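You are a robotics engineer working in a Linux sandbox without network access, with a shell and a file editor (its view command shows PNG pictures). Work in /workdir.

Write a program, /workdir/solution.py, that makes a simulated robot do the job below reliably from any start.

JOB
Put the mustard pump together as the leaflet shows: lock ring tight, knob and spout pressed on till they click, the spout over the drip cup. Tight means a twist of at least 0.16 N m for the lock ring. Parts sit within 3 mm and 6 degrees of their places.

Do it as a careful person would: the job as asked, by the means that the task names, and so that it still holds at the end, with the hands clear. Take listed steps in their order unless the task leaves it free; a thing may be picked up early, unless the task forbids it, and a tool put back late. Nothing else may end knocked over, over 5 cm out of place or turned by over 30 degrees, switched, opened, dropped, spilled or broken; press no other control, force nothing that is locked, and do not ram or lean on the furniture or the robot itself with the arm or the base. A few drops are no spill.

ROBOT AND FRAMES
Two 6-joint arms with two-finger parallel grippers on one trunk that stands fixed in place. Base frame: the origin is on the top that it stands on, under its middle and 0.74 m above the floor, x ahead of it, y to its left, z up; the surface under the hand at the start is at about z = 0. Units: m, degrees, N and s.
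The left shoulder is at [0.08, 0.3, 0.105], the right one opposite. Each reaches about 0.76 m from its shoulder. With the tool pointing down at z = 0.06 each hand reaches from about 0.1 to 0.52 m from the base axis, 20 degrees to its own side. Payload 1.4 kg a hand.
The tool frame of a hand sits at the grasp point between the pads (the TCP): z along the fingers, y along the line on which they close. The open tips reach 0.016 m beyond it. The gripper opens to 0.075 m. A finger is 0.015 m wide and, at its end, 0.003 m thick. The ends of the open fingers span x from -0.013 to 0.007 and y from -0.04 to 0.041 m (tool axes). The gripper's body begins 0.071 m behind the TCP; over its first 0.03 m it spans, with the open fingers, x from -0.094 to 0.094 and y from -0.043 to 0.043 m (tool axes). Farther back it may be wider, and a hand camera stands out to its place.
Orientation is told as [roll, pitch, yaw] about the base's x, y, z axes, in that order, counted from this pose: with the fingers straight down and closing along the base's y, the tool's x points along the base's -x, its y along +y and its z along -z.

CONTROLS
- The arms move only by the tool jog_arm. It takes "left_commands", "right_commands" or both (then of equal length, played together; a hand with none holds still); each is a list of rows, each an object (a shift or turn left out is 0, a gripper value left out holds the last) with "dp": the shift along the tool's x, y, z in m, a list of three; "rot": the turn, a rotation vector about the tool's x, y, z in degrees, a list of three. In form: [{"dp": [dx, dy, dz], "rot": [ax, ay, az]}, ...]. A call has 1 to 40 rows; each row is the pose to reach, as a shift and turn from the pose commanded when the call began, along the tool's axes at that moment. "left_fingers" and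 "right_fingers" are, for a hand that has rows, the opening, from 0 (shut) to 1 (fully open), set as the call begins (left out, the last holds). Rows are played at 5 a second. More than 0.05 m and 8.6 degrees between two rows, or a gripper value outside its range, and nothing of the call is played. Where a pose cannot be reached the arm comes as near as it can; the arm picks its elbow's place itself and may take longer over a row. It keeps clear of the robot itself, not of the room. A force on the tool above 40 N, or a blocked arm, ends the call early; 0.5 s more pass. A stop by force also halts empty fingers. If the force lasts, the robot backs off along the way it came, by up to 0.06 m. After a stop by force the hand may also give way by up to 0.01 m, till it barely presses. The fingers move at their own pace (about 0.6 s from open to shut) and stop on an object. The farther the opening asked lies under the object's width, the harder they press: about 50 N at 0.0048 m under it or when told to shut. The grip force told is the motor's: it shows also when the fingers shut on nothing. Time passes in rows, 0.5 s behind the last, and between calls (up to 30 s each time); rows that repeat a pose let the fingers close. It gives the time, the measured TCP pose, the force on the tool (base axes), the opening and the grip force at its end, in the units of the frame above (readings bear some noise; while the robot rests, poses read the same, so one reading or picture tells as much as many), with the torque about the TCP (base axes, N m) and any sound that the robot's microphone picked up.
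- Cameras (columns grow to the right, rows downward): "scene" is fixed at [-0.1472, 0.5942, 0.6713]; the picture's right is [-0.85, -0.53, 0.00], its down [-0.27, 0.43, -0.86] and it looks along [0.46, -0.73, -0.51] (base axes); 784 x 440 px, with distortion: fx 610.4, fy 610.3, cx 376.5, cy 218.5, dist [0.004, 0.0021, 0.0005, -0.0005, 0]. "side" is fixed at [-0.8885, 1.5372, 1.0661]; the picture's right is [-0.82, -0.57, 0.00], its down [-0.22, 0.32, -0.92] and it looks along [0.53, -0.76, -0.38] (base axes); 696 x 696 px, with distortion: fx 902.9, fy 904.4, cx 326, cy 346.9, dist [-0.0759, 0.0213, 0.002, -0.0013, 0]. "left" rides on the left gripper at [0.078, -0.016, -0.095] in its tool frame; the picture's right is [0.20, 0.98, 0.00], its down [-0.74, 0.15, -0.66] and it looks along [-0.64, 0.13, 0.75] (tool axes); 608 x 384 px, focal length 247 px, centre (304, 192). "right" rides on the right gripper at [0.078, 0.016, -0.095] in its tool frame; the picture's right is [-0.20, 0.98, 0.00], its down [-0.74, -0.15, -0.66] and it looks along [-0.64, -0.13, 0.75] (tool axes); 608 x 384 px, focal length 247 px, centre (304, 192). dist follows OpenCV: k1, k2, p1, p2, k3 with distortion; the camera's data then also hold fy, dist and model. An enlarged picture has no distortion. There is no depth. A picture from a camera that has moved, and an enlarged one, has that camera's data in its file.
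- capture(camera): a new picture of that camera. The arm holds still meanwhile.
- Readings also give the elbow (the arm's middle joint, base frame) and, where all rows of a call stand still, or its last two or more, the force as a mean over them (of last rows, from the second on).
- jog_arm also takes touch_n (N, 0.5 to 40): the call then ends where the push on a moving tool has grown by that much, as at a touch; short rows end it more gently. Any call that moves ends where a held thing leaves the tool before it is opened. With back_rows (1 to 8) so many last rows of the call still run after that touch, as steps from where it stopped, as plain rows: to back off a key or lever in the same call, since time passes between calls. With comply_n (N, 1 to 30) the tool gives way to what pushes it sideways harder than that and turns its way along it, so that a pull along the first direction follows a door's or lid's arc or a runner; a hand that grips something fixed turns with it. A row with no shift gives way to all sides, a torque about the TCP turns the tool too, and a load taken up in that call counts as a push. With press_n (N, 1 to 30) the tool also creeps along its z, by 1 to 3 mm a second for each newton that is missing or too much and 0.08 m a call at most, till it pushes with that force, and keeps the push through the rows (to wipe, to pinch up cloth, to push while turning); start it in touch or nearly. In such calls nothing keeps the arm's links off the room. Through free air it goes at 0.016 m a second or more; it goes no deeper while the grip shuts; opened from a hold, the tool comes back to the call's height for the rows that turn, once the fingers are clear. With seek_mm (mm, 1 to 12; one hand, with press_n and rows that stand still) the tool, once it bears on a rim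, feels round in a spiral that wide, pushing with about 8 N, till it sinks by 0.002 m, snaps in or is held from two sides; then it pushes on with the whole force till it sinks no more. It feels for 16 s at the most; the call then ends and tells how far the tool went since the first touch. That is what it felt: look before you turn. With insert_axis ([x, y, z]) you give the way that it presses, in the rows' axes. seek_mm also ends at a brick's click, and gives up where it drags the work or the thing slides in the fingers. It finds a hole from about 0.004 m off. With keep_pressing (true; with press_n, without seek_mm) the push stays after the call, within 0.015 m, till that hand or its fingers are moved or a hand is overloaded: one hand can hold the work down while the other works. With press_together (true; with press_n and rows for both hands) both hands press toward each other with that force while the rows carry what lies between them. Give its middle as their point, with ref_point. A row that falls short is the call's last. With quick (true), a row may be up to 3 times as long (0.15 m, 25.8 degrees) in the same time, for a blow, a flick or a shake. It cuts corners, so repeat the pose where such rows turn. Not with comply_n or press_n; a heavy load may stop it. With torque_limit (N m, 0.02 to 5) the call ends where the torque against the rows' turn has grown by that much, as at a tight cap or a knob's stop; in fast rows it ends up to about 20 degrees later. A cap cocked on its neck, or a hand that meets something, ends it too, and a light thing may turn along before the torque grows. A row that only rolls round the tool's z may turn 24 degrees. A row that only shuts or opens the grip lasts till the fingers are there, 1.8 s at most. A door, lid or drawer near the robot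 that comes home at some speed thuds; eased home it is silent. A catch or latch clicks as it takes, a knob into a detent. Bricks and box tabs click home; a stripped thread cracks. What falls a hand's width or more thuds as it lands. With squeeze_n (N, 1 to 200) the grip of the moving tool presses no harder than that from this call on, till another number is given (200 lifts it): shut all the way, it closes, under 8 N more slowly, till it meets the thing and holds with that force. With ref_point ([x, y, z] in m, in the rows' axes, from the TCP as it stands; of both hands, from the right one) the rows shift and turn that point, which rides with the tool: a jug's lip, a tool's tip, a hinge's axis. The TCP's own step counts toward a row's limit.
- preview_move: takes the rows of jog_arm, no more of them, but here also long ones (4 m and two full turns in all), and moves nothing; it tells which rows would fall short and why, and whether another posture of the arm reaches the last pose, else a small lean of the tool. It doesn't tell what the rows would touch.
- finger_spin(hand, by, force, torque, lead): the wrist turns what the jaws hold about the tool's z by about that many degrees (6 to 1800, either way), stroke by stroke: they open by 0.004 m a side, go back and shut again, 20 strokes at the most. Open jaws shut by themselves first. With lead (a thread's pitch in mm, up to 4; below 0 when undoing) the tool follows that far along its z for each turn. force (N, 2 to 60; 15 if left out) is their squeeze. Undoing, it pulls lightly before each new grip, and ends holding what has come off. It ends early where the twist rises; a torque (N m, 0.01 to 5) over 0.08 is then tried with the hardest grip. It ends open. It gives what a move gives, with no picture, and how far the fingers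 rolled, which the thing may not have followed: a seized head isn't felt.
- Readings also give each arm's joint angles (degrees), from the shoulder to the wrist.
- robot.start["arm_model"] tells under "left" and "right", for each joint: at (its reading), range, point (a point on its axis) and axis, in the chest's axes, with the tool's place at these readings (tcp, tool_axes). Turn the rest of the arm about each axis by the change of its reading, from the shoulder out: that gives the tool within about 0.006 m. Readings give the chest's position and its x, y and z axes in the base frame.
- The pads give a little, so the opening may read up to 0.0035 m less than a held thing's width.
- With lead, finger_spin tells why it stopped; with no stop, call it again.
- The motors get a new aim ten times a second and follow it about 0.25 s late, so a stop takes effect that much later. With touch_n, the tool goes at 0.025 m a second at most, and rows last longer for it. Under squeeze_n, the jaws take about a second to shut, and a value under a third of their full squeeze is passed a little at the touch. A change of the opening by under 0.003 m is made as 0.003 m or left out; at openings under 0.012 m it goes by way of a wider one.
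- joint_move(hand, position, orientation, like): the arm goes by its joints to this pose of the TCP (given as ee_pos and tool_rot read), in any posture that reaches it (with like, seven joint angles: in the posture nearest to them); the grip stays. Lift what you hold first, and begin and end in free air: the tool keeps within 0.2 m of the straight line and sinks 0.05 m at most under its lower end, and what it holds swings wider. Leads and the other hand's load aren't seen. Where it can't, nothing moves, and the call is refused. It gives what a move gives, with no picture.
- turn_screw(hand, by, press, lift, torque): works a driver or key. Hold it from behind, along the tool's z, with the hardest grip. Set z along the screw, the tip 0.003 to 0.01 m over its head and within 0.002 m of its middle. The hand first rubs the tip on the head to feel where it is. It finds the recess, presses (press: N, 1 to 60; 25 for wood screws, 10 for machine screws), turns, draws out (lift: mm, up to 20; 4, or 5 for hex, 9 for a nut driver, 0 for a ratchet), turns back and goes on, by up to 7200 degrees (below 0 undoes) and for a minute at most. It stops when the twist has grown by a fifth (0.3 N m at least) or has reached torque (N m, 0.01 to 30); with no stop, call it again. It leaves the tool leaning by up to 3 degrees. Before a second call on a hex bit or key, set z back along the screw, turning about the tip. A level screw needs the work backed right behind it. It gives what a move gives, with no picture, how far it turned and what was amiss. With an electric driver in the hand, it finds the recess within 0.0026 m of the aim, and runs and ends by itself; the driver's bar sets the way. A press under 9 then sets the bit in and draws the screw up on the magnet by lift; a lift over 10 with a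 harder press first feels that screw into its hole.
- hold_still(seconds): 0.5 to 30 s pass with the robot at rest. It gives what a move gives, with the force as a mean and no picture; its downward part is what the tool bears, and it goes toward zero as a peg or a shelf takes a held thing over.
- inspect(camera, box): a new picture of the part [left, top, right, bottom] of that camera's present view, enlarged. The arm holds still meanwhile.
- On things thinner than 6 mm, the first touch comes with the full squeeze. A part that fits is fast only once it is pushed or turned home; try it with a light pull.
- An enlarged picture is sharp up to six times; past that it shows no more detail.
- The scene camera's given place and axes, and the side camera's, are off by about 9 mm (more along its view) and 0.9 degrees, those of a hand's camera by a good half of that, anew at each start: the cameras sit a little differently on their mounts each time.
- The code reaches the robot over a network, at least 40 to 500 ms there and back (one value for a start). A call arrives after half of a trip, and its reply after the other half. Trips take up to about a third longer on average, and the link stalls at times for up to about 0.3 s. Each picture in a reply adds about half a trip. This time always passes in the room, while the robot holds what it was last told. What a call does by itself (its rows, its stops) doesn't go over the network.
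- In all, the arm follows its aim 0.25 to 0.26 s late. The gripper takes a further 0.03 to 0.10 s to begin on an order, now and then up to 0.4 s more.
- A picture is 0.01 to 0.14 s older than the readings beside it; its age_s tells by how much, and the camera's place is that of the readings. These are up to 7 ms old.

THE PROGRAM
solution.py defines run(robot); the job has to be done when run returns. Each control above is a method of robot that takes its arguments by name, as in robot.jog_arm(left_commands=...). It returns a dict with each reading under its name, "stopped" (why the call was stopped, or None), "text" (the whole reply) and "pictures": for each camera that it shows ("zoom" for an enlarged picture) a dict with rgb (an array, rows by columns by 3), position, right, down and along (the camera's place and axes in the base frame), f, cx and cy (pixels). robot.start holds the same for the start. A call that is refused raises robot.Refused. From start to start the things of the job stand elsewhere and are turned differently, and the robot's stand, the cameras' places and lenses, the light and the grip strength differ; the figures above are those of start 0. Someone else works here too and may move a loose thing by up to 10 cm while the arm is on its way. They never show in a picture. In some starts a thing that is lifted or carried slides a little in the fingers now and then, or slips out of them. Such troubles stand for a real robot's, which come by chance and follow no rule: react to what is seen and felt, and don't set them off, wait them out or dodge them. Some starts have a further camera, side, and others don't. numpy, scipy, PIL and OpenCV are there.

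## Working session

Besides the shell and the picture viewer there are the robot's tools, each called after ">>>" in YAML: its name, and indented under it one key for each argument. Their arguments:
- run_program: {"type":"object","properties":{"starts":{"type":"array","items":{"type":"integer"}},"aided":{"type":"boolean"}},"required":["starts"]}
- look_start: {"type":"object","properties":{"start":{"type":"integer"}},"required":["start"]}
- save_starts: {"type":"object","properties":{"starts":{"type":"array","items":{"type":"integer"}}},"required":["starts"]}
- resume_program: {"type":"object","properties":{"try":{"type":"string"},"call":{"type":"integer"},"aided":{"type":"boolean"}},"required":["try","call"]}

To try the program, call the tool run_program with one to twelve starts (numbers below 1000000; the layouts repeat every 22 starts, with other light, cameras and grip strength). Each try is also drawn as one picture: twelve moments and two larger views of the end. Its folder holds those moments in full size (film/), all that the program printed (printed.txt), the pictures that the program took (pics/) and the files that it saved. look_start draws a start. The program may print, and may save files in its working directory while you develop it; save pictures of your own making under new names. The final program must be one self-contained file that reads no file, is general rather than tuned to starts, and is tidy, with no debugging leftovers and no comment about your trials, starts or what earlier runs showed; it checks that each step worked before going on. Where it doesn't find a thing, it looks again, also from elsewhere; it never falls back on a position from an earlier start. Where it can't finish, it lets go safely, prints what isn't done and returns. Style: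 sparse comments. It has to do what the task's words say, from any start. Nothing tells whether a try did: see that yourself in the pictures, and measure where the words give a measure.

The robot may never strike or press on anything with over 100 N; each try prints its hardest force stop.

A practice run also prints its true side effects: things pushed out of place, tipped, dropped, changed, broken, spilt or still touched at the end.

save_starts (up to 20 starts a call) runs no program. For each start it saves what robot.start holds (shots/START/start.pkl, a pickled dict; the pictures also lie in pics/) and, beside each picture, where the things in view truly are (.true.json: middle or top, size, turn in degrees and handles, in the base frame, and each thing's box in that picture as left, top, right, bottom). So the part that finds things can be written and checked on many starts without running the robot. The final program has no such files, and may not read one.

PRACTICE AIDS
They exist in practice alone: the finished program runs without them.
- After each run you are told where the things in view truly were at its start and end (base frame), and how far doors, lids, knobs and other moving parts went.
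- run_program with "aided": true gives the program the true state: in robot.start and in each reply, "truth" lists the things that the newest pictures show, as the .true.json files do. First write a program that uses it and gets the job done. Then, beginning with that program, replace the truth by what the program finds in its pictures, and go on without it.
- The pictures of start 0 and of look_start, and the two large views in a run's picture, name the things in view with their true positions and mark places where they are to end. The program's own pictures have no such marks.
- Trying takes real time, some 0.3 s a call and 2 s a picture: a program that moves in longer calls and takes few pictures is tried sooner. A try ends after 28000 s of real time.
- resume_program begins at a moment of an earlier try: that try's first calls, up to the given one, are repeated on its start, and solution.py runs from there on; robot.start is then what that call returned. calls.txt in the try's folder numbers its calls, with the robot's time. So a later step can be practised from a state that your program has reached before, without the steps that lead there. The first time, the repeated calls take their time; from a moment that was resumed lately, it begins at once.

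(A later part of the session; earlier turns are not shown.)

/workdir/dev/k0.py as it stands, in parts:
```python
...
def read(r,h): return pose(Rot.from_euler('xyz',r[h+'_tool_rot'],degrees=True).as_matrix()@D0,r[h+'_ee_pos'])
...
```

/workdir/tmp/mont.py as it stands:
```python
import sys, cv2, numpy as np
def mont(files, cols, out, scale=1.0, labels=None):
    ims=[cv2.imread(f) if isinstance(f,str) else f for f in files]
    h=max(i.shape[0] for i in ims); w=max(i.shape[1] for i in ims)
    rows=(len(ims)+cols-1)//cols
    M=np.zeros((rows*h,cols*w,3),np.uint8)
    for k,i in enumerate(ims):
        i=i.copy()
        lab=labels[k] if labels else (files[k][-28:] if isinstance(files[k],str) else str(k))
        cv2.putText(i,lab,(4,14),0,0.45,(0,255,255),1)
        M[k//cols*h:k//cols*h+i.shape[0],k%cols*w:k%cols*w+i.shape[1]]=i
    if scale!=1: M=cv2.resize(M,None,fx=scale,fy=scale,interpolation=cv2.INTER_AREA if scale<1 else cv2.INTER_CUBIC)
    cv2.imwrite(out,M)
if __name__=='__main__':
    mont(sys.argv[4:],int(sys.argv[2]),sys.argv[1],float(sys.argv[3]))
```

```bash
cd /workdir && cat src/e_see.py dev/lib.py solution.py
```

```text
# ---------------------------------------------------------------- pictures

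def ramp(x, a, b):
    return np.clip((x - a) / (b - a), 0, 1)


def likeness(F, stuff):
    """How much balanced colours (log brightness, red/green, blue/green) look like a stuff."""
    L, a, b = F[..., 0], F[..., 1], F[..., 2]
    if stuff == "yellow":
        return ramp(b, -0.35, -0.6) * ramp(a, 0.75, 0.55)
    if stuff == "red":
        return ramp(a, 0.3, 0.55) * ramp(b, -0.45, -0.25)
    if stuff == "blue":
        return ramp(b - a, 0.12, 0.3)
    if stuff == "black":
        return ramp(L, -0.45, -0.8) * ramp(np.hypot(a, b), 0.35, 0.2)
    if stuff == "white":
        return ramp(L, -0.8, -0.5) * ramp(np.hypot(a, b), 0.25, 0.15)
    return np.ones_like(L)


class Picture:
    def __init__(self, data, T=None, blockers=()):
        axes = np.array([data["right"], data["down"], data["along"]], float).T
        self.told = pose(Rotation.from_matrix(axes).as_matrix(), np.array(data["position"], float))
        self.T = self.told if T is None else T
        self.f, self.c = data["f"], np.array([data["cx"], data["cy"]]) - 0.5
        self.size = np.array(data["rgb"].shape[1::-1])
        self.blockers = list(blockers)
        self.levels = [data["rgb"].astype(np.float32)]
        for _ in range(3):
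            self.levels.append(cv2.pyrDown(self.levels[-1]))
        self.grey = np.array([5.0, 0.08, -0.08], np.float32)

    def project(self, X):
        Y = apply(inv(self.T), X.reshape(-1, 3)).reshape(X.shape)
        z = np.maximum(Y[..., 2], 1e-3)
        return Y[..., :2] / z[..., None] * self.f + self.c, z

    def inside(self, u, border=2):
        return ((u > border) & (u < self.size - 1 - border)).all(-1)

    def sees(self, X, things=()):
        ok = self.inside(self.project(X)[0])
        for shape, T, grow in [(s, self.T @ B, 2 * MM) for s, B in self.blockers] + [(s, T, 0.5 * MM) for s, T in things]:
            if ok.any():
                B = inv(T)
                ok[ok] = ~shape.hides(apply(B, X[ok]), apply(B, self.T[None, :3, 3])[0], grow)
        return ok

    def rgb_at(self, u, level=0):
        flat = (u.reshape(-1, 2) / 2 ** level).astype(np.float32)
        grid = np.resize(flat, (len(flat) // 1000 + 1, 1000, 2)) if len(flat) else np.zeros((1, 1, 2), np.float32)
        out = cv2.remap(self.levels[level], grid, None, cv2.INTER_LINEAR, borderMode=cv2.BORDER_REPLICATE)
        return out.reshape(-1, 3)[:len(flat)].reshape(u.shape[:-1] + (3,))

    def colour(self, rgb):
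        c = np.log(rgb + 10)
        return np.stack([c.mean(-1), c[..., 0] - c[..., 1], c[..., 2] - c[..., 1]], -1) - self.grey

    def scan(self, u, n, stuff, reach):
        """Edge strength along the normals n through u. Gives strengths, their offsets and the step."""
        step = max(1.0, reach / 20)
        level = int(np.clip(np.log2(step) + 0.3, 0, 3))
        half = int(reach / step) + 4
        s = np.arange(-half, half + 1) * step
        line = u[:, None] + n[:, None] * s[:, None]
        side = n[:, None, ::-1] * [1.5 * step, -1.5 * step]
        taps = [gaussian_filter1d(self.rgb_at(line + k * side, level), 0.6, axis=1) for k in (-1, 0, 1)]
        mean = sum(taps) / 3
        scale = gaussian_filter1d(mean, 2, axis=1) + 15
        weigh = lambda d: np.hypot(length(d / scale), 2 * length(d / scale - (d / scale).mean(-1, keepdims=True)))
        g = weigh(np.gradient(mean, axis=1))
        across = np.maximum(g - 0.7 * weigh((taps[2] - taps[0]) / 3) - 0.008, 0)
        before, after = np.roll(g, 1, 1), np.roll(g, -1, 1)
        strength = across / (across + 0.04) * (g >= before) * (g > after) * self.inside(line)
        strength[:, :3] = strength[:, -3:] = 0
        inner = self.colour(np.roll(mean, 2, 1))
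        for k in np.unique(stuff[stuff >= 0]):
            strength[stuff == k] *= 0.1 + 0.9 * likeness(inner[stuff == k], STUFFS[k])
        fine = np.clip(0.5 * (before - after) / (before - 2 * g + after - 1e-9), -0.5, 0.5)
        return strength, s + fine * step, step


def outline_in(pic, shape, T, things, most):
    """A shape's outline in a picture: pixels, normals, stuff, and the normal shift per twist of the shape."""
    B = inv(T) @ pic.T
    X, N, stuff = shape.outline(B[:3, 3], most)
    ok = pic.sees(apply(T, X), things)
    X, N, stuff = X[ok], N[ok], stuff[ok]
    Y = (X - B[:3, 3]) @ B[:3, :3]
    n = unit((N @ B[:3, :3])[:, :2])
    plane = np.c_[n, -(n * Y[:, :2]).sum(1) / Y[:, 2]] * pic.f / Y[:, 2:] @ B[:3, :3].T
    return Y[:, :2] / Y[:, 2:] * pic.f + pic.c, n, stuff, np.c_[plane, np.cross(X, plane)]


class Fit:
    def __init__(self, T, info, score, count):
        self.T, self.info, self.score, self.count = T, info, score, count


def search_pose(shape, T, pics, cov, things, rng):
    """The twist within cov under which the outline meets the most edges."""
    rows = []
    for pic in pics:
        u, n, stuff, J = outline_in(pic, shape, T, things, max(500 // len(pics), 120))
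        if len(u) > 5:
            reach = np.clip(3 * np.sqrt(np.percentile(((J @ cov) * J).sum(1), 80)), 4, 200)
            strength, s, step = pic.scan(u, n, stuff, reach)
            rows.append((strength, J / step))
    if not rows:
        return np.zeros(6)
    width = max(r[0].shape[1] for r in rows) + 2
    E = np.vstack([np.pad(e, ((0, 0), ((width - e.shape[1]) // 2,) * 2)) for e, J in rows]).astype(np.float32)
    J = np.vstack([J for e, J in rows])
    root = np.linalg.cholesky(cov + 1e-14 * np.eye(6))
    J, base = (J @ root).astype(np.float32), np.arange(len(E))[:, None] * width
    offsets = np.abs(np.arange(width)[:, None] - np.arange(width))
    z = rng.normal(size=(2500, 6)) * 1.1
    for blur in (2.5, 1.8, 1.3, 1.0, 0.8):
        table = (E[:, None, :] * np.exp(-0.5 * (offsets / blur) ** 2).astype(np.float32)).max(2).ravel()
        at = np.clip(J @ z.T.astype(np.float32) + width / 2, 0, width - 1).astype(np.int32)
        score = table[base + at].mean(0) - 0.004 * (z * z).sum(1)
        best = z[np.argsort(-score)[:30]]
        jitter = np.linalg.cholesky(np.linalg.inv(J.T @ J / len(J) / (0.35 * blur) ** 2 + np.eye(6) * 8))
        z = np.vstack([best, np.repeat(best, 30, 0) + rng.normal(size=(900, 6)) @ jitter.T])
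    return root @ best[0]


def fit_pose(shape, T0, pics, cov, things=(), start=None, searches=2, slack=0.3 * MM):
    """Fits a shape's outline to the edges in the pictures. T0 and cov are what is known beforehand."""
    T, rng = T0 if start is None else start, np.random.default_rng(0)
    for k in range(searches):
        T = T @ twist(search_pose(shape, T, pics, cov * 0.12 ** k, things, rng))
    prior = np.linalg.inv(cov + 1e-14 * np.eye(6))
    info, score, count = np.zeros((6, 6)), 0.0, 0
    for wide in (2.5, 1.5, 1.0):
        rows = []
        for pic in pics:
            u, n, stuff, J = outline_in(pic, shape, T, things, 500)
            if len(u) > 5:
                tol = np.hypot(0.6, slack * np.median(length(J[:, :3])))
                strength, s, step = pic.scan(u, n, stuff, 3 * tol * wide)
                k = (strength * np.exp(-0.5 * (s / tol / wide / 1.5) ** 2)).argmax(1)[:, None]
                rows.append((J / tol, np.take_along_axis(s, k, 1)[:, 0] / tol, np.take_along_axis(strength, k, 1)[:, 0]))
        if not rows:
            return Fit(T0, np.zeros((6, 6)), 0.0, 0)
        J, e, strength = (np.concatenate(x) for x in zip(*rows))
        d, off = np.zeros(6), untwist(inv(T0) @ T)
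        for _ in range(5):
            w = strength / (1 + ((e - J @ d) / wide) ** 2) ** 2 * 0.5
            info = (J.T * w) @ J
            d = np.linalg.solve(info + prior, (J.T * w) @ e - prior @ off)
        T = T @ twist(d)
        score, count = np.mean(np.minimum(strength * 1.6, 1) * np.exp(-0.5 * (e - J @ d) ** 2)), len(e)
    return Fit(T, info, score, count)
import glob,sys,pickle,json,os,time
sys.path.insert(0,'/workdir/tmp')
from mont import mont
for _f in sorted(glob.glob('/workdir/src/*.py')): exec(compile(open(_f).read(),_f,'exec'))
np.set_printoptions(precision=2,suppress=True,linewidth=170)
def draw(pic,items,things=(),gamma=.8,scale=1,crop=None,pad=25):
    im=(255*(pic.levels[0][...,::-1]/255)**gamma).astype(np.uint8).copy()
    o=np.zeros(2); us=[outline_in(pic,s,T,things,700) for s,T in items]
    if crop:
        U=np.vstack([u[0] for u in us])
        if len(U)<3: return np.zeros((crop,crop,3),np.uint8)
        c=(U.min(0)+U.max(0))/2; h=(U.max(0)-U.min(0)).max()/2+pad; scale=crop/2/h; o=c-h
    size=(crop,crop) if crop else tuple((pic.size*scale).astype(int))
    im=cv2.warpAffine(im,np.array([[scale,0,-o[0]*scale],[0,scale,-o[1]*scale]]),size,flags=cv2.INTER_CUBIC)
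    for u,n,st,J in us:
        for p,s in zip((u-o)*scale,st): cv2.circle(im,(int(round(p[0])),int(round(p[1]))),1 if scale>1.5 else 0,(0,255,0) if s>=0 else (255,0,255),-1)
    return im
def fmt(T): 
    return '[%6.1f %6.1f %6.1f] yaw %6.1f lean %4.1f'%(*(T[:3,3]*1e3),heading(T)/DEG,lean(T)/DEG)
exec(open('/workdir/dev/lib.py').read())
def run(robot):
    r=robot.start; rng=np.random.default_rng(0)
    rd=lambda r,h: pose(Rotation.from_euler('xyz',r[h+'_tool_rot'],degrees=True).as_matrix(),r[h+'_ee_pos'])@DOWN
    tr={x['name']:x for x in r['truth']}
    B=np.array(tr['valve ball']['centre'])*[1,1,0]+[.085,.115,0]
    things=[(TABLE,np.eye(4)),(MAST,np.eye(4)),(BOARD,shift(B)),(WELL,shift(B+[0,0,.012])),(Shape().box('other',(0,-210,0),(200,210,270)).done(),shift(B+[.19,0,0]))]+BASES
    names=['drip cup','pump lid','pump barrel','valve ball','pump spring','pump plunger','lock ring','pump knob','pump spout']
    blob={n:(Shape().tube('other',max(tr[n]['size'][:2])*550,0,tr[n]['foot_top_z'][1]*1e3).done(),shift(np.array(tr[n]['centre'])*[1,1,0])) for n in names}
    things+=list(blob.values())+[(Shape().box('other',(-150,-120,0),(150,120,110)).done(),shift(B+[-.03,-.5,0])),(Shape().box('other',(-200,-120,0),(150,120,55)).done(),shift(B+[.05,.5,0]))]
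    Q={h:inverse(h,rd(r,h))[0] for h in SIDE}; M={h:inv(rd(r,h))@Picture(r['pictures'][h]).T for h in SIDE}
    def free(h,q):
        b=hand_balls(h,.075); X,rad=arm_balls(h,q)
        return np.minimum(clearance(things,apply(forward(h,q),b[:,:3]),b[:,3]),clearance(things[:5]+things[7:],X,rad))
    def play(h,q1):
        nonlocal r
        n=int(np.degrees(abs(q1-Q[h]).sum())/7.5)+2; qs=list(np.linspace(Q[h],q1,n))[1:]+[q1]*4
        for i in range(0,len(qs),40):
            E=[untwist(inv(forward(h,Q[h]))@forward(h,q)) for q in qs[i:i+40]]; Q[h]=qs[i:i+40][-1]
            r=robot.jog_arm(**{h+'_commands':[{'dp':list(e[:3]),'rot':list(e[3:]/DEG)} for e in E]})
            if r['stopped']: print(r['stopped'])
    def go(h,q):
        up=lambda q:np.r_[q[0],-20*DEG,85*DEG,55*DEG,q[4:]]
        if free(h,np.linspace(Q[h],q,30))[3:].min()>.02: return play(h,q)
        for x in (up(Q[h]),up(q),q): play(h,x)
    park=lambda h: np.radians([-50,-20,95,65,90,0])
    for h in SIDE: go(h,park(h))
    log=[]
    for h,ns in (('right',['drip cup','valve ball','pump plunger','lock ring','pump knob','pump spout','well']),('left',['pump lid','pump barrel','pump spring','well'])):
        q=rng.uniform(np.radians([-60,-40,40,10,40,-105]),np.radians([90,85,150,84,140,105]),(400000,6)); C=forward(h,q)@M[h]; todo=[]
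        for n in ns:
            P=np.array(tr[n]['centre']) if n!='well' else B+[-.02,0,.08]
            Y=((P-C[:,:3,3])[:,None]@C[:,:3,:3])[:,0]; u=Y[:,:2]/Y[:,2:]; d=length(Y)
            big=n in('well',)
            ok=(Y[:,2]>0)&(abs(u[:,0])<.5)&(u[:,1]>-.55)&(u[:,1]<-.3)&(d<(.42 if big else .3))&(d>(.3 if big else .15))
            i=np.flatnonzero(ok)[:1500]; i=i[free(h,q[i])>.025]
            i=[k for k in i[:200] if big or not any(s.hides(apply(inv(T),P[None]+[[0,0,0],[0,0,-.008]]),apply(inv(T),C[k][None,:3,3])[0],.006).any() for s,T in things[3:] if s is not blob[n][0])]
            i=[k for k in i if free(h,np.linspace(np.r_[q[k][0],-20*DEG,85*DEG,55*DEG,q[k][4:]],q[k],15)).min()>.02]
            if not i: print('no view',n); continue
            v=unit(C[i,:3,3]-P); ch=[np.argmin(v[:,2])]
            for _ in range(3 if big else 2): ch.append(np.argmin((v@v[ch].T).max(1)))
            todo+=[(n,P,q[i[c]]) for c in ch]
        for n,P,x in sorted(todo,key=lambda t:t[2][0]):
            go(h,x); w=robot.capture(camera=h)['pictures'][h]; p=Picture(w); u,z=p.project(P)
            rad=(np.linalg.norm(tr[n]['size'])/2+.022 if n!='well' else .14)*247/z
            zz=robot.inspect(camera=h,box=[int(x) for x in np.clip(np.r_[u-rad,u+rad],0,[608,384]*2)])['pictures']['zoom']
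            log.append((h,n,{k:v for k,v in r.items() if k!='pictures'},w,zz))
        go(h,park(h))
    log.append(('scene','all',r,robot.inspect(camera='scene',box=[0,0,784,440])['pictures']['zoom'],None))
    pickle.dump((log,tr),open('log.pkl','wb'))
```

View /workdir/tmp/a1.png

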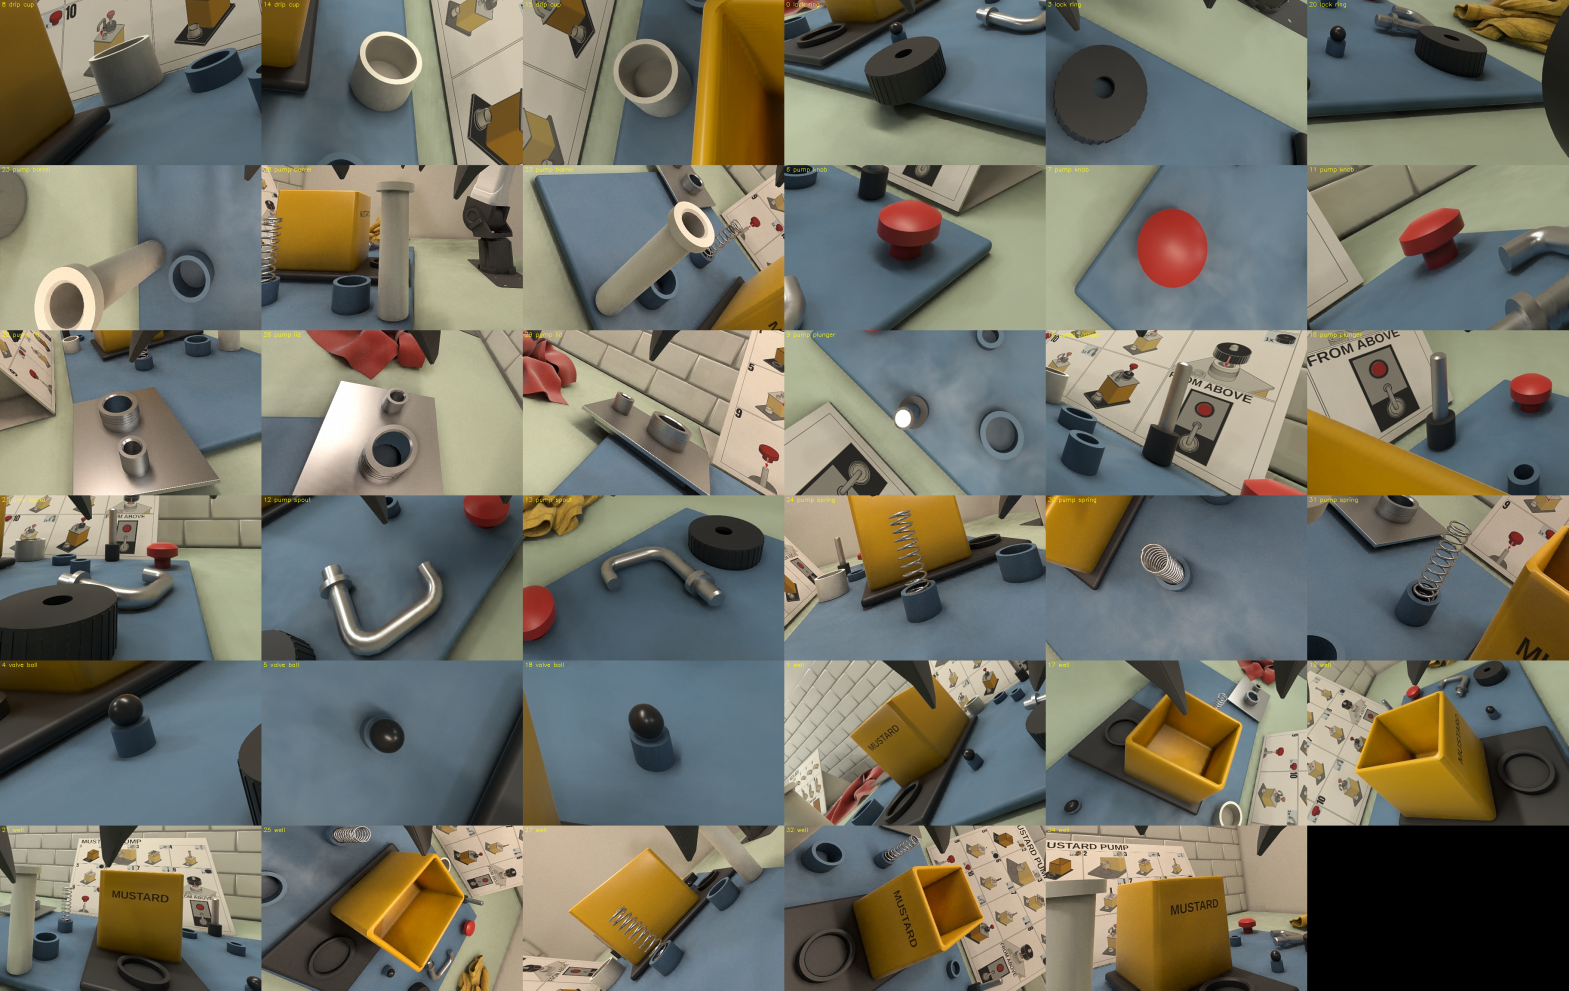

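View /workdir/start0/pics/000_scene.png

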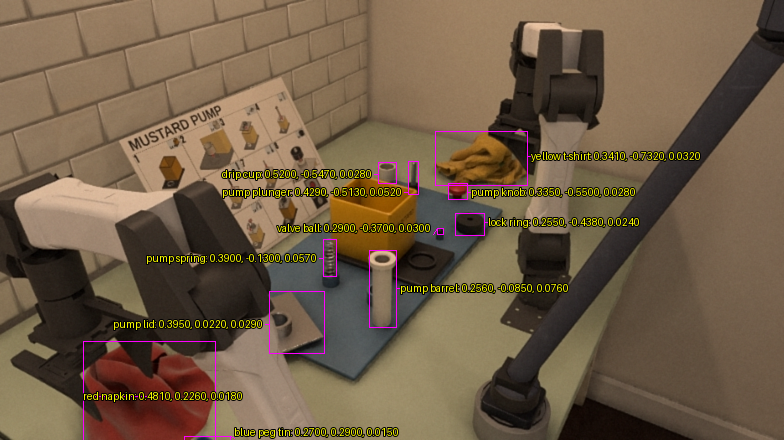

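```bash
cd /workdir && cat dev/sfm.py dev/fitk.py dev/t4.py tmp/mont.py; cat shots/0/pics/*scene.true.json | head -c 5000
```

```text
import sys; sys.path.insert(0,'/workdir/dev')
from k0 import *
import pickle, cv2, itertools
from scipy.optimize import least_squares
from scipy.sparse import lil_matrix
np.set_printoptions(precision=3,suppress=True,linewidth=170)
log=pickle.load(open(sys.argv[1],'rb'))
def camT(p):
    R=np.array([p['right'],p['down'],p['along']]).T; u,_,v=np.linalg.svd(R); return pose(u@v,p['position'])
sift=cv2.SIFT_create(3000,contrastThreshold=0.015)
masks={}
for h in SIDE:
    st=[cv2.cvtColor(p['rgb'],cv2.COLOR_RGB2GRAY) for hh,_,p in log if hh==h]
    if st:
        st=np.array(st,float); m=(np.percentile(st,90,axis=0)<85)|(st.std(0)<12)
        masks[h]=255*(cv2.dilate(m.astype(np.uint8),np.ones((11,11)))==0).astype(np.uint8)
F=[]
for h,r,p in log:
    g=cv2.cvtColor(p['rgb'],cv2.COLOR_RGB2GRAY)
    k,d=sift.detectAndCompute(g,masks[h])
    d=np.sqrt(d/d.sum(1,keepdims=True))
    F.append(((np.array([x.pt for x in k])-0.25+0.5-[p['cx'],p['cy']])/p['f'],d))
Ts=[camT(p) for _,_,p in log]
par={}
def find(a):
    while par.setdefault(a,a)!=a: a=par[a]
    return a
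bf=cv2.BFMatcher()
for i,j in itertools.combinations(range(len(log)),2):
    m=[a for a,b in bf.knnMatch(F[i][1],F[j][1],k=2) if a.distance<0.75*b.distance]
    if len(m)<20: continue
    a=F[i][0][[x.queryIdx for x in m]]; b=F[j][0][[x.trainIdx for x in m]]
    D=inv(Ts[j])@Ts[i]; E=np.cross(np.eye(3),D[:3,3]/np.linalg.norm(D[:3,3]))@D[:3,:3]
    E,ok=cv2.findEssentialMat(a,b,np.eye(3),cv2.USAC_MAGSAC,0.999,0.6/247)
    if ok is None or ok.sum()<20: continue
    for x,o in zip(m,ok.ravel()):
        if o: par[find((i,x.queryIdx))]=find((j,x.trainIdx))
tr={}
for a in list(par): tr.setdefault(find(a),[]).append(a)
tr=[t for t in tr.values() if len(t)>=4 and len({i for i,_ in t})==len(t)]
X=[];obs=[]
for t in tr:
    A=np.zeros((3,3));b=np.zeros(3)
    for i,k in t:
        d=Ts[i][:3,:3]@np.r_[F[i][0][k],1]; d/=np.linalg.norm(d); M=np.eye(3)-np.outer(d,d); A+=M;b+=M@Ts[i][:3,3]
    x=np.linalg.solve(A,b)
    e=[(inv(Ts[i])@np.r_[x,1])[:3] for i,k in t]
    if min(z[2] for z in e)<0.08 or np.linalg.norm(x)>1.5: continue
    if max(np.linalg.norm(z[:2]/z[2]-F[i][0][k]) for z,(i,k) in zip(e,t))>0.2: continue
    obs+=[(i,len(X),*F[i][0][k]) for i,k in t]; X.append(x)
obs=np.array(obs); X=np.array(X); ci=obs[:,0].astype(int); pi=obs[:,1].astype(int); n=len(log)
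print(len(X),len(obs),np.bincount(ci))
Ts=np.array(Ts); T0=Ts.copy()
def skew(v):
    S=np.zeros(v.shape[:-1]+(3,3)); S[...,0,1]=-v[...,2];S[...,0,2]=v[...,1];S[...,1,2]=-v[...,0]; return S-np.swapaxes(S,-1,-2)
import scipy.sparse as sp, scipy.sparse.linalg as sl
for it in range(40):
    c=max(0.5,20*0.75**it)
    R=Ts[ci,:3,:3]; Y=np.einsum('nji,nj->ni',R,X[pi]-Ts[ci,:3,3])
    e=(Y[:,:2]/Y[:,2:]-obs[:,2:])*247; w=1/np.sqrt(1+(e**2).sum(1)/c**2)
    Jp=np.zeros((len(Y),2,3)); Jp[:,0,0]=Jp[:,1,1]=1/Y[:,2]; Jp[:,:,2]=-Y[:,:2]/Y[:,2:]**2; Jp*=247*w[:,None,None]
    J=np.concatenate([-Jp,Jp@skew(Y),Jp@np.swapaxes(R,1,2)],2)
    col=np.concatenate([6*ci[:,None]+np.arange(6),6*n+3*pi[:,None]+np.arange(3)],1)
    Js=sp.csr_matrix((J.ravel(),(np.repeat(np.arange(2*len(Y)),9),np.repeat(col,2,0).ravel())),shape=(2*len(Y),6*n+3*len(X)))
    pw=np.r_[np.tile([1/.02]*3+[1/.2]*3,n),np.full(3*len(X),5.)]**2
    pe=np.r_[np.concatenate([np.r_[Ts[i,:3,:3].T@(Ts[i,:3,3]-T0[i,:3,3]),Rot.from_matrix(T0[i,:3,:3].T@Ts[i,:3,:3]).as_rotvec()] for i in range(n)]),np.zeros(3*len(X))]
    d=sl.spsolve((Js.T@Js+sp.diags(pw)).tocsc(),-(Js.T@(e*w[:,None]).ravel())-pw*pe)
    for i in range(n): Ts[i]=Ts[i]@pose(rv(d[6*i+3:6*i+6]),d[6*i:6*i+3])
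    X+=d[6*n:].reshape(-1,3)
print('median px',np.median(np.linalg.norm(e,axis=1)))
pickle.dump((Ts,T0,X,obs,e),open('tmp/sfm.pkl','wb'))
for i,(h,r,p) in enumerate(log):
    M=inv(read(r,h))@T0[i]; D=inv(read(r,h))@Ts[i]@inv(M)
    print(h[0],np.degrees(joints(r,h)),D[:3,3]*1e3,Rot.from_matrix(D[:3,:3]).as_rotvec(degrees=True),(ci==i).sum())
print(M)
import sys; sys.path.insert(0,'/workdir/dev')
from k0 import *
import pickle
from scipy.optimize import least_squares
np.set_printoptions(precision=2,suppress=True,linewidth=170)
log=pickle.load(open(sys.argv[1],'rb')); Ts,T0,X,obs,e=pickle.load(open('tmp/sfm.pkl','rb'))
def grav(h,q):
    T,ax=fk(h,q,True); g=np.array([0,0,-9.81])
    ms=[(1,1.3,(ax[1][0]+ax[2][0])/2),(2,1.0,(ax[2][0]+ax[3][0])/2),(3,.45,(ax[3][0]+ax[4][0])/2),(4,.4,ax[4][0]),(5,.7,(T@[-.035,0,-.1,1])[:3])]
    return np.array([sum(a@np.cross(c-p,m*g) for k,m,c in ms if k>=i) for i,(p,a) in enumerate(ax)])
H=sys.argv[2]
idx=[i for i,l in enumerate(log) if l[0]==H]
Q=np.array([joints(log[i][1],H) for i in idx]); G=np.array([grav(H,q) for q in Q])
dq=np.sign(np.diff(Q,axis=0,prepend=Q[:1]))
M=np.array([inv(read(log[i][1],H))@T0[i] for i in idx])
TR=[read(log[i][1],H) for i in idx]
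def res(x,use):
    x=x.copy(); o,f,b,s,mt,g=x[:6],x[6:12],x[12:18],x[18:24],x[24:30],x[30:37]
    out=[]
    for k,i in enumerate(idx):
        q=Q[k]+o+('f' in use)*f*G[k]+('b' in use)*b*dq[k]+('s' in use)*s*np.sign(G[k].round(3))
        T=fk(H,q)@inv(fk(H,Q[k]))@TR[k]@M[k]@pose(rv(mt[3:]),mt[:3])
        C=pose(rv(g[3:6]),g[:3])@pose(Ts[i,:3,:3],(Ts[i,:3,3]-Ts[idx,:3,3].mean(0))*(1+g[6])+Ts[idx,:3,3].mean(0))
        D=inv(T)@C
        out.append(np.r_[D[:3,3]*1e3/.5,Rot.from_matrix(D[:3,:3]).as_rotvec(degrees=True)/.1])
    return np.r_[np.ravel(out),x[:24]/.04,mt/[.005,.005,.005,.01,.01,.01],g/.3]
for use in ('','f','b','fb','fbs'):
    r=least_squares(res,np.zeros(37),args=(use,)); E=r.fun[:6*len(idx)].reshape(-1,6)*([.5]*3+[.1]*3)
    print(use,'rms',E.std(0)); 
    for n,a in zip('ofbs',np.degrees(r.x[:24]).reshape(4,6)):
        if n in use+'o': print('  ',n,a)
    print('   mount',r.x[24:27]*1e3,np.degrees(r.x[27:30]),'gauge',r.x[30:33]*1e3,np.degrees(r.x[33:36]),r.x[36])
print(np.c_[E,G])
exec(open('/workdir/dev/lib.py').read())
for k,d in enumerate(sys.argv[1:]):
    log,tr=pickle.load(open(d+'/log.pkl','rb'))
    L=sorted([(n,i,z) for i,(h,n,r,w,z) in enumerate(log) if z],key=lambda x:x[:2])
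    mont([z['rgb'][::-1,::-1,::-1] for n,i,z in L],6,f'tmp/a{k}.png',.43,[f'{i} {n}' for n,i,z in L])
import sys, cv2, numpy as np
def mont(files, cols, out, scale=1.0, labels=None):
    ims=[cv2.imread(f) if isinstance(f,str) else f for f in files]
    h=max(i.shape[0] for i in ims); w=max(i.shape[1] for i in ims)
    rows=(len(ims)+cols-1)//cols
    M=np.zeros((rows*h,cols*w,3),np.uint8)
    for k,i in enumerate(ims):
        i=i.copy()
        lab=labels[k] if labels else (files[k][-28:] if isinstance(files[k],str) else str(k))
        cv2.putText(i,lab,(4,14),0,0.45,(0,255,255),1)
        M[k//cols*h:k//cols*h+i.shape[0],k%cols*w:k%cols*w+i.shape[1]]=i
    if scale!=1: M=cv2.resize(M,None,fx=scale,fy=scale,interpolation=cv2.INTER_AREA if scale<1 else cv2.INTER_CUBIC)
    cv2.imwrite(out,M)
if __name__=='__main__':
    mont(sys.argv[4:],int(sys.argv[2]),sys.argv[1],float(sys.argv[3]))
{"time_s": 0.0, "things": [{"name": "drip cup", "centre": [0.52, -0.547, 0.028], "size": [0.042, 0.042, 0.032], "yaw": 23.0, "tilt": 0, "foot_top_z": [0.012, 0.044], "box": [378, 162, 396, 183]}, {"name": "pump lid", "centre": [0.395, 0.022, 0.029], "size": [0.114, 0.134, 0.034], "yaw": 61.0, "tilt": 0, "foot_top_z": [0.012, 0.046], "box": [269, 291, 324, 353]}, {"name": "pump barrel", "centre": [0.256, -0.085, 0.076], "size": [0.042, 0.042, 0.128], "yaw": -9.0, "tilt": 0, "foot_top_z": [0.012, 0.14], "box": [369, 250, 396, 327]}, {"name": "valve ball", "centre": [0.29, -0.37, 0.03], "size": [0.014, 0.014, 0.014], "yaw": 91.0, "tilt": 1, "foot_top_z": [0.023, 0.037], "box": [437, 228, 443, 234]}, {"name": "pump spring", "centre": [0.39, -0.13, 0.057], "size": [0.022, 0.021, 0.09], "yaw": -90.0, "tilt": 0, "foot_top_z": [0.012, 0.102], "box": [323, 239, 336, 276]}, {"name": "pump plunger",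 "centre": [0.429, -0.513, 0.052], "size": [0.023, 0.022, 0.08], "yaw": 129.0, "tilt": 0, "foot_top_z": [0.012, 0.092], "box": [408, 161, 418, 194]}, {"name": "lock ring", "centre": [0.255, -0.438, 0.024], "size": [0.056, 0.056, 0.023], "yaw": -122.0, "tilt": 0, "foot_top_z": [0.012, 0.035], "box": [455, 213, 484, 235]}, {"name": "pump knob", "centre": [0.335, -0.55, 0.028], "size": [0.042, 0.042, 0.031], "yaw": -51.0, "tilt": 0, "foot_top_z": [0.012, 0.043], "box": [448, 183, 467, 199]}, {"name": "pump spout", "centre": [0.391, -0.375, 0.021], "size": [0.022, 0.082, 0.078], "yaw": -79.0, "tilt": 95, "foot_top_z": [0.007, 0.036]}, {"name": "red napkin", "centre": [0.481, 0.226, 0.018], "corners": [[0.355, 0.229, 0.002], [0.459, 0.111, 0.001], [0.558, 0.227, 0.019], [0.422, 0.334, 0.002]], "top_z": 0.052, "own_corners": [[0.499, 0.219, 0.008], [0.533, 0.145, 0.01], [0.459, 0.111, 0.001], [0.379, 0.328, 0.001]], "lies_open": 0.33, "box": [83, 341, 215, 450]}, {"name": "blue peg tin", "centre": [0.27, 0.29, 0.015], "size": [0.09, 0.12, 0.03], "yaw": -90.0, "tilt": 0, "foot_top_z": [0.0, 0.03], "box": [184, 436, 230, 450]}, {"name": "clothes peg", "centre": [0.26, 0.195, 0.006], "size": [0.016, 0.072, 0.011], "yaw": -90.0, "tilt": 0, "foot_top_z": [0.0, 0.011]}, {"name": "green fry carton", "centre": [0.37, 0.49, 0.012], "size": [0.054, 0.118, 0.024], "yaw": -90.0, "tilt": 0, "foot_top_z": [0.0, 0.025]}, {"name": "yellow t-shirt", "centre": [0.341, -0.732, 0.032], "corners": [[0.241, -0.803, 0.004], [0.29, -0.833, 0.004], [0.458, -0.685, 0.008], [0.385, -0.633, 0.002]], "top_z": 0.111, "own_corners": [[0.345, -0.811, 0.001], [0.337, -0.739, 0.001], [0.439, -0.683, 0.001], [0.264, -0.787, 0.001]], "lies_open": 0.21, "neck": [0.363, -0.648, 0.005], "box": [435, 131, 527, 185]},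 {"name": "red fry carton", "centre": [0.21, 0.49, 0.012], "size": [0.054, 0.118, 0.024], "yaw": -90.0, "tilt": 0, "foot_top_z": [0.0, 0.025]}, {"name": "pizza box lid flap", "centre": [0.285, 0.575, 0.002], "handles": [[0.285, 0.56, 0.002]], "moves": "turns", "axis": [-1.0, 0.0, 0.0], "pivot": [0.285, 0.597, 0.002], "now": 0.0, "shut_open": [90.0, 0.0]}]}
```

```bash
cd /workdir && cat > dev/t5.py <<'E'
exec(open('/workdir/dev/lib.py').read())
d=sys.argv[1]; log,tr=pickle.load(open(d+'/log.pkl','rb'))
idx=[int(x) for x in sys.argv[3:]]
g=lambda im:(255*(im/255)**.7).astype(np.uint8)
mont([g(log[i][4]['rgb'][::-1,::-1,::-1]) for i in idx],int(sys.argv[2]),'tmp/a.png',1,[str(i) for i in idx])
E
python dev/t5.py runs/011_start8 3 17 19 25 32 34 21 22 28 29; python - <<'E'
import pickle
for s in (4,8):
    log,tr=pickle.load(open(f'/workdir/runs/011_start{s}/log.pkl','rb'))
    for k,v in tr.items(): print(k,{a:b for a,b in v.items() if a in('centre','size','yaw','tilt','foot_top_z')})
    print([(i,l[1]) for i,l in enumerate(log)])
E
```

```text
drip cup {'centre': [0.307, -0.457, 0.028], 'size': [0.042, 0.042, 0.032], 'yaw': 60.0, 'tilt': 0, 'foot_top_z': [0.012, 0.044]}
pump lid {'centre': [0.311, 0.02, 0.029], 'size': [0.114, 0.134, 0.034], 'yaw': 90.0, 'tilt': 0, 'foot_top_z': [0.012, 0.046]}
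pump barrel {'centre': [0.178, -0.083, 0.076], 'size': [0.042, 0.042, 0.128], 'yaw': 45.0, 'tilt': 0, 'foot_top_z': [0.012, 0.14]}
valve ball {'centre': [0.24, -0.32, 0.03], 'size': [0.014, 0.014, 0.014], 'yaw': 90.0, 'tilt': 15, 'foot_top_z': [0.021, 0.039]}
pump spring {'centre': [0.34, -0.08, 0.057], 'size': [0.022, 0.021, 0.09], 'yaw': -90.0, 'tilt': 0, 'foot_top_z': [0.012, 0.102]}
pump plunger {'centre': [0.462, -0.361, 0.052], 'size': [0.023, 0.022, 0.08], 'yaw': 38.0, 'tilt': 0, 'foot_top_z': [0.012, 0.092]}
lock ring {'centre': [0.232, -0.462, 0.024], 'size': [0.056, 0.056, 0.023], 'yaw': 103.0, 'tilt': 0, 'foot_top_z': [0.012, 0.035]}
pump knob {'centre': [0.381, -0.589, 0.016], 'size': [0.042, 0.042, 0.031], 'yaw': -144.0, 'tilt': 180, 'foot_top_z': [0.0, 0.031]}
pump spout {'centre': [0.316, -0.314, 0.021], 'size': [0.022, 0.082, 0.078], 'yaw': -76.0, 'tilt': 95, 'foot_top_z': [0.007, 0.036]}
red napkin {'centre': [0.431, 0.276, 0.018]}
yellow t-shirt {'centre': [0.291, -0.682, 0.032]}
blue peg tin {'centre': [0.22, 0.34, 0.015], 'size': [0.09, 0.12, 0.03], 'yaw': -90.0, 'tilt': 0, 'foot_top_z': [0.0, 0.03]}
clothes peg {'centre': [0.21, 0.245, 0.006], 'size': [0.016, 0.072, 0.011], 'yaw': -90.0, 'tilt': 0, 'foot_top_z': [0.0, 0.011]}
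green fry carton {'centre': [0.32, 0.54, 0.012], 'size': [0.054, 0.118, 0.024], 'yaw': -90.0, 'tilt': 0, 'foot_top_z': [0.0, 0.025]}
red fry carton {'centre': [0.16, 0.54, 0.012], 'size': [0.054, 0.118, 0.024], 'yaw': -90.0, 'tilt': 0, 'foot_top_z': [0.0, 0.025]}
mustard well {'centre': [0.29, -0.205, 0.077], 'size': [0.13, 0.22, 0.13], 'yaw': -90.0, 'tilt': 0, 'foot_top_z': [0.012, 0.142]}
[(0, 'lock ring'), (1, 'well'), (2, 'pump spout'), (3, 'valve ball'), (4, 'valve ball'), (5, 'drip cup'), (6, 'drip cup'), (7, 'pump plunger'), (8, 'pump plunger'), (9, 'lock ring'), (10, 'pump spout'), (11, 'pump plunger'), (12, 'pump spout'), (13, 'drip cup'), (14, 'lock ring'), (15, 'valve ball'), (16, 'well'), (17, 'well'), (18, 'well'), (19, 'pump spring'), (20, 'well'), (21, 'well'), (22, 'pump barrel'), (23, 'pump lid'), (24, 'well'), (25, 'pump barrel'), (26, 'pump spring'), (27, 'pump spring'), (28, 'pump lid'), (29, 'well'), (30, 'pump lid'), (31, 'pump barrel'), (32, 'all')]
drip cup {'centre': [0.5, -0.253, 0.028], 'size': [0.042, 0.042, 0.032], 'yaw': 50.0, 'tilt': 0, 'foot_top_z': [0.012, 0.044]}
pump lid {'centre': [0.474, 0.06, 0.029], 'size': [0.114, 0.134, 0.034], 'yaw': 174.0, 'tilt': 0, 'foot_top_z': [0.012, 0.046]}
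pump barrel {'centre': [0.244, -0.065, 0.076], 'size': [0.042, 0.042, 0.128], 'yaw': -144.0, 'tilt': 0, 'foot_top_z': [0.012, 0.14]}
valve ball {'centre': [0.29, -0.32, 0.03], 'size': [0.014, 0.014, 0.014], 'yaw': 90.0, 'tilt': 0, 'foot_top_z': [0.023, 0.037]}
pump spring {'centre': [0.39, -0.08, 0.057], 'size': [0.022, 0.021, 0.09], 'yaw': -90.0, 'tilt': 0, 'foot_top_z': [0.012, 0.102]}
pump plunger {'centre': [0.506, -0.386, 0.052], 'size': [0.023, 0.022, 0.08], 'yaw': 144.0, 'tilt': 0, 'foot_top_z': [0.012, 0.092]}
lock ring {'centre': [0.24, -0.385, 0.024], 'size': [0.056, 0.056, 0.023], 'yaw': 164.0, 'tilt': 0, 'foot_top_z': [0.012, 0.035]}
pump knob {'centre': [0.467, -0.467, 0.028], 'size': [0.042, 0.042, 0.031], 'yaw': -142.0, 'tilt': 0, 'foot_top_z': [0.012, 0.043]}
pump spout {'centre': [0.361, -0.442, 0.021], 'size': [0.022, 0.082, 0.078], 'yaw': -105.0, 'tilt': 95, 'foot_top_z': [0.007, 0.036]}
red napkin {'centre': [0.481, 0.276, 0.018]}
blue peg tin {'centre': [0.27, 0.34, 0.015], 'size': [0.09, 0.12, 0.03], 'yaw': -90.0, 'tilt': 0, 'foot_top_z': [0.0, 0.03]}
clothes peg {'centre': [0.26, 0.245, 0.006], 'size': [0.016, 0.072, 0.011], 'yaw': -90.0, 'tilt': 0, 'foot_top_z': [0.0, 0.011]}
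mustard well {'centre': [0.34, -0.207, 0.077], 'size': [0.13, 0.22, 0.13], 'yaw': -89.0, 'tilt': 0, 'foot_top_z': [0.012, 0.142]}
blue drying board {'centre': [0.375, -0.205, 0.019], 'size': [0.6, 0.3, 0.037], 'yaw': -90.0, 'tilt': 0, 'foot_top_z': [0.0, 0.037]}
green fry carton {'centre': [0.37, 0.54, 0.012], 'size': [0.054, 0.118, 0.024], 'yaw': -90.0, 'tilt': 0, 'foot_top_z': [0.0, 0.025]}
yellow t-shirt {'centre': [0.341, -0.682, 0.032]}
[(0, 'lock ring'), (1, 'well'), (2, 'pump spout'), (3, 'lock ring'), (4, 'valve ball'), (5, 'valve ball'), (6, 'pump knob'), (7, 'pump knob'), (8, 'drip cup'), (9, 'pump plunger'), (10, 'pump plunger'), (11, 'pump knob'), (12, 'pump spout'), (13, 'pump spout'), (14, 'drip cup'), (15, 'drip cup'), (16, 'pump plunger'), (17, 'well'), (18, 'valve ball'), (19, 'well'), (20, 'lock ring'), (21, 'well'), (22, 'pump lid'), (23, 'pump barrel'), (24, 'pump spring'), (25, 'well'), (26, 'pump lid'), (27, 'well'), (28, 'pump barrel'), (29, 'pump lid'), (30, 'pump spring'), (31, 'pump spring'), (32, 'well'), (33, 'pump barrel'), (34, 'well'), (35, 'all')]
```

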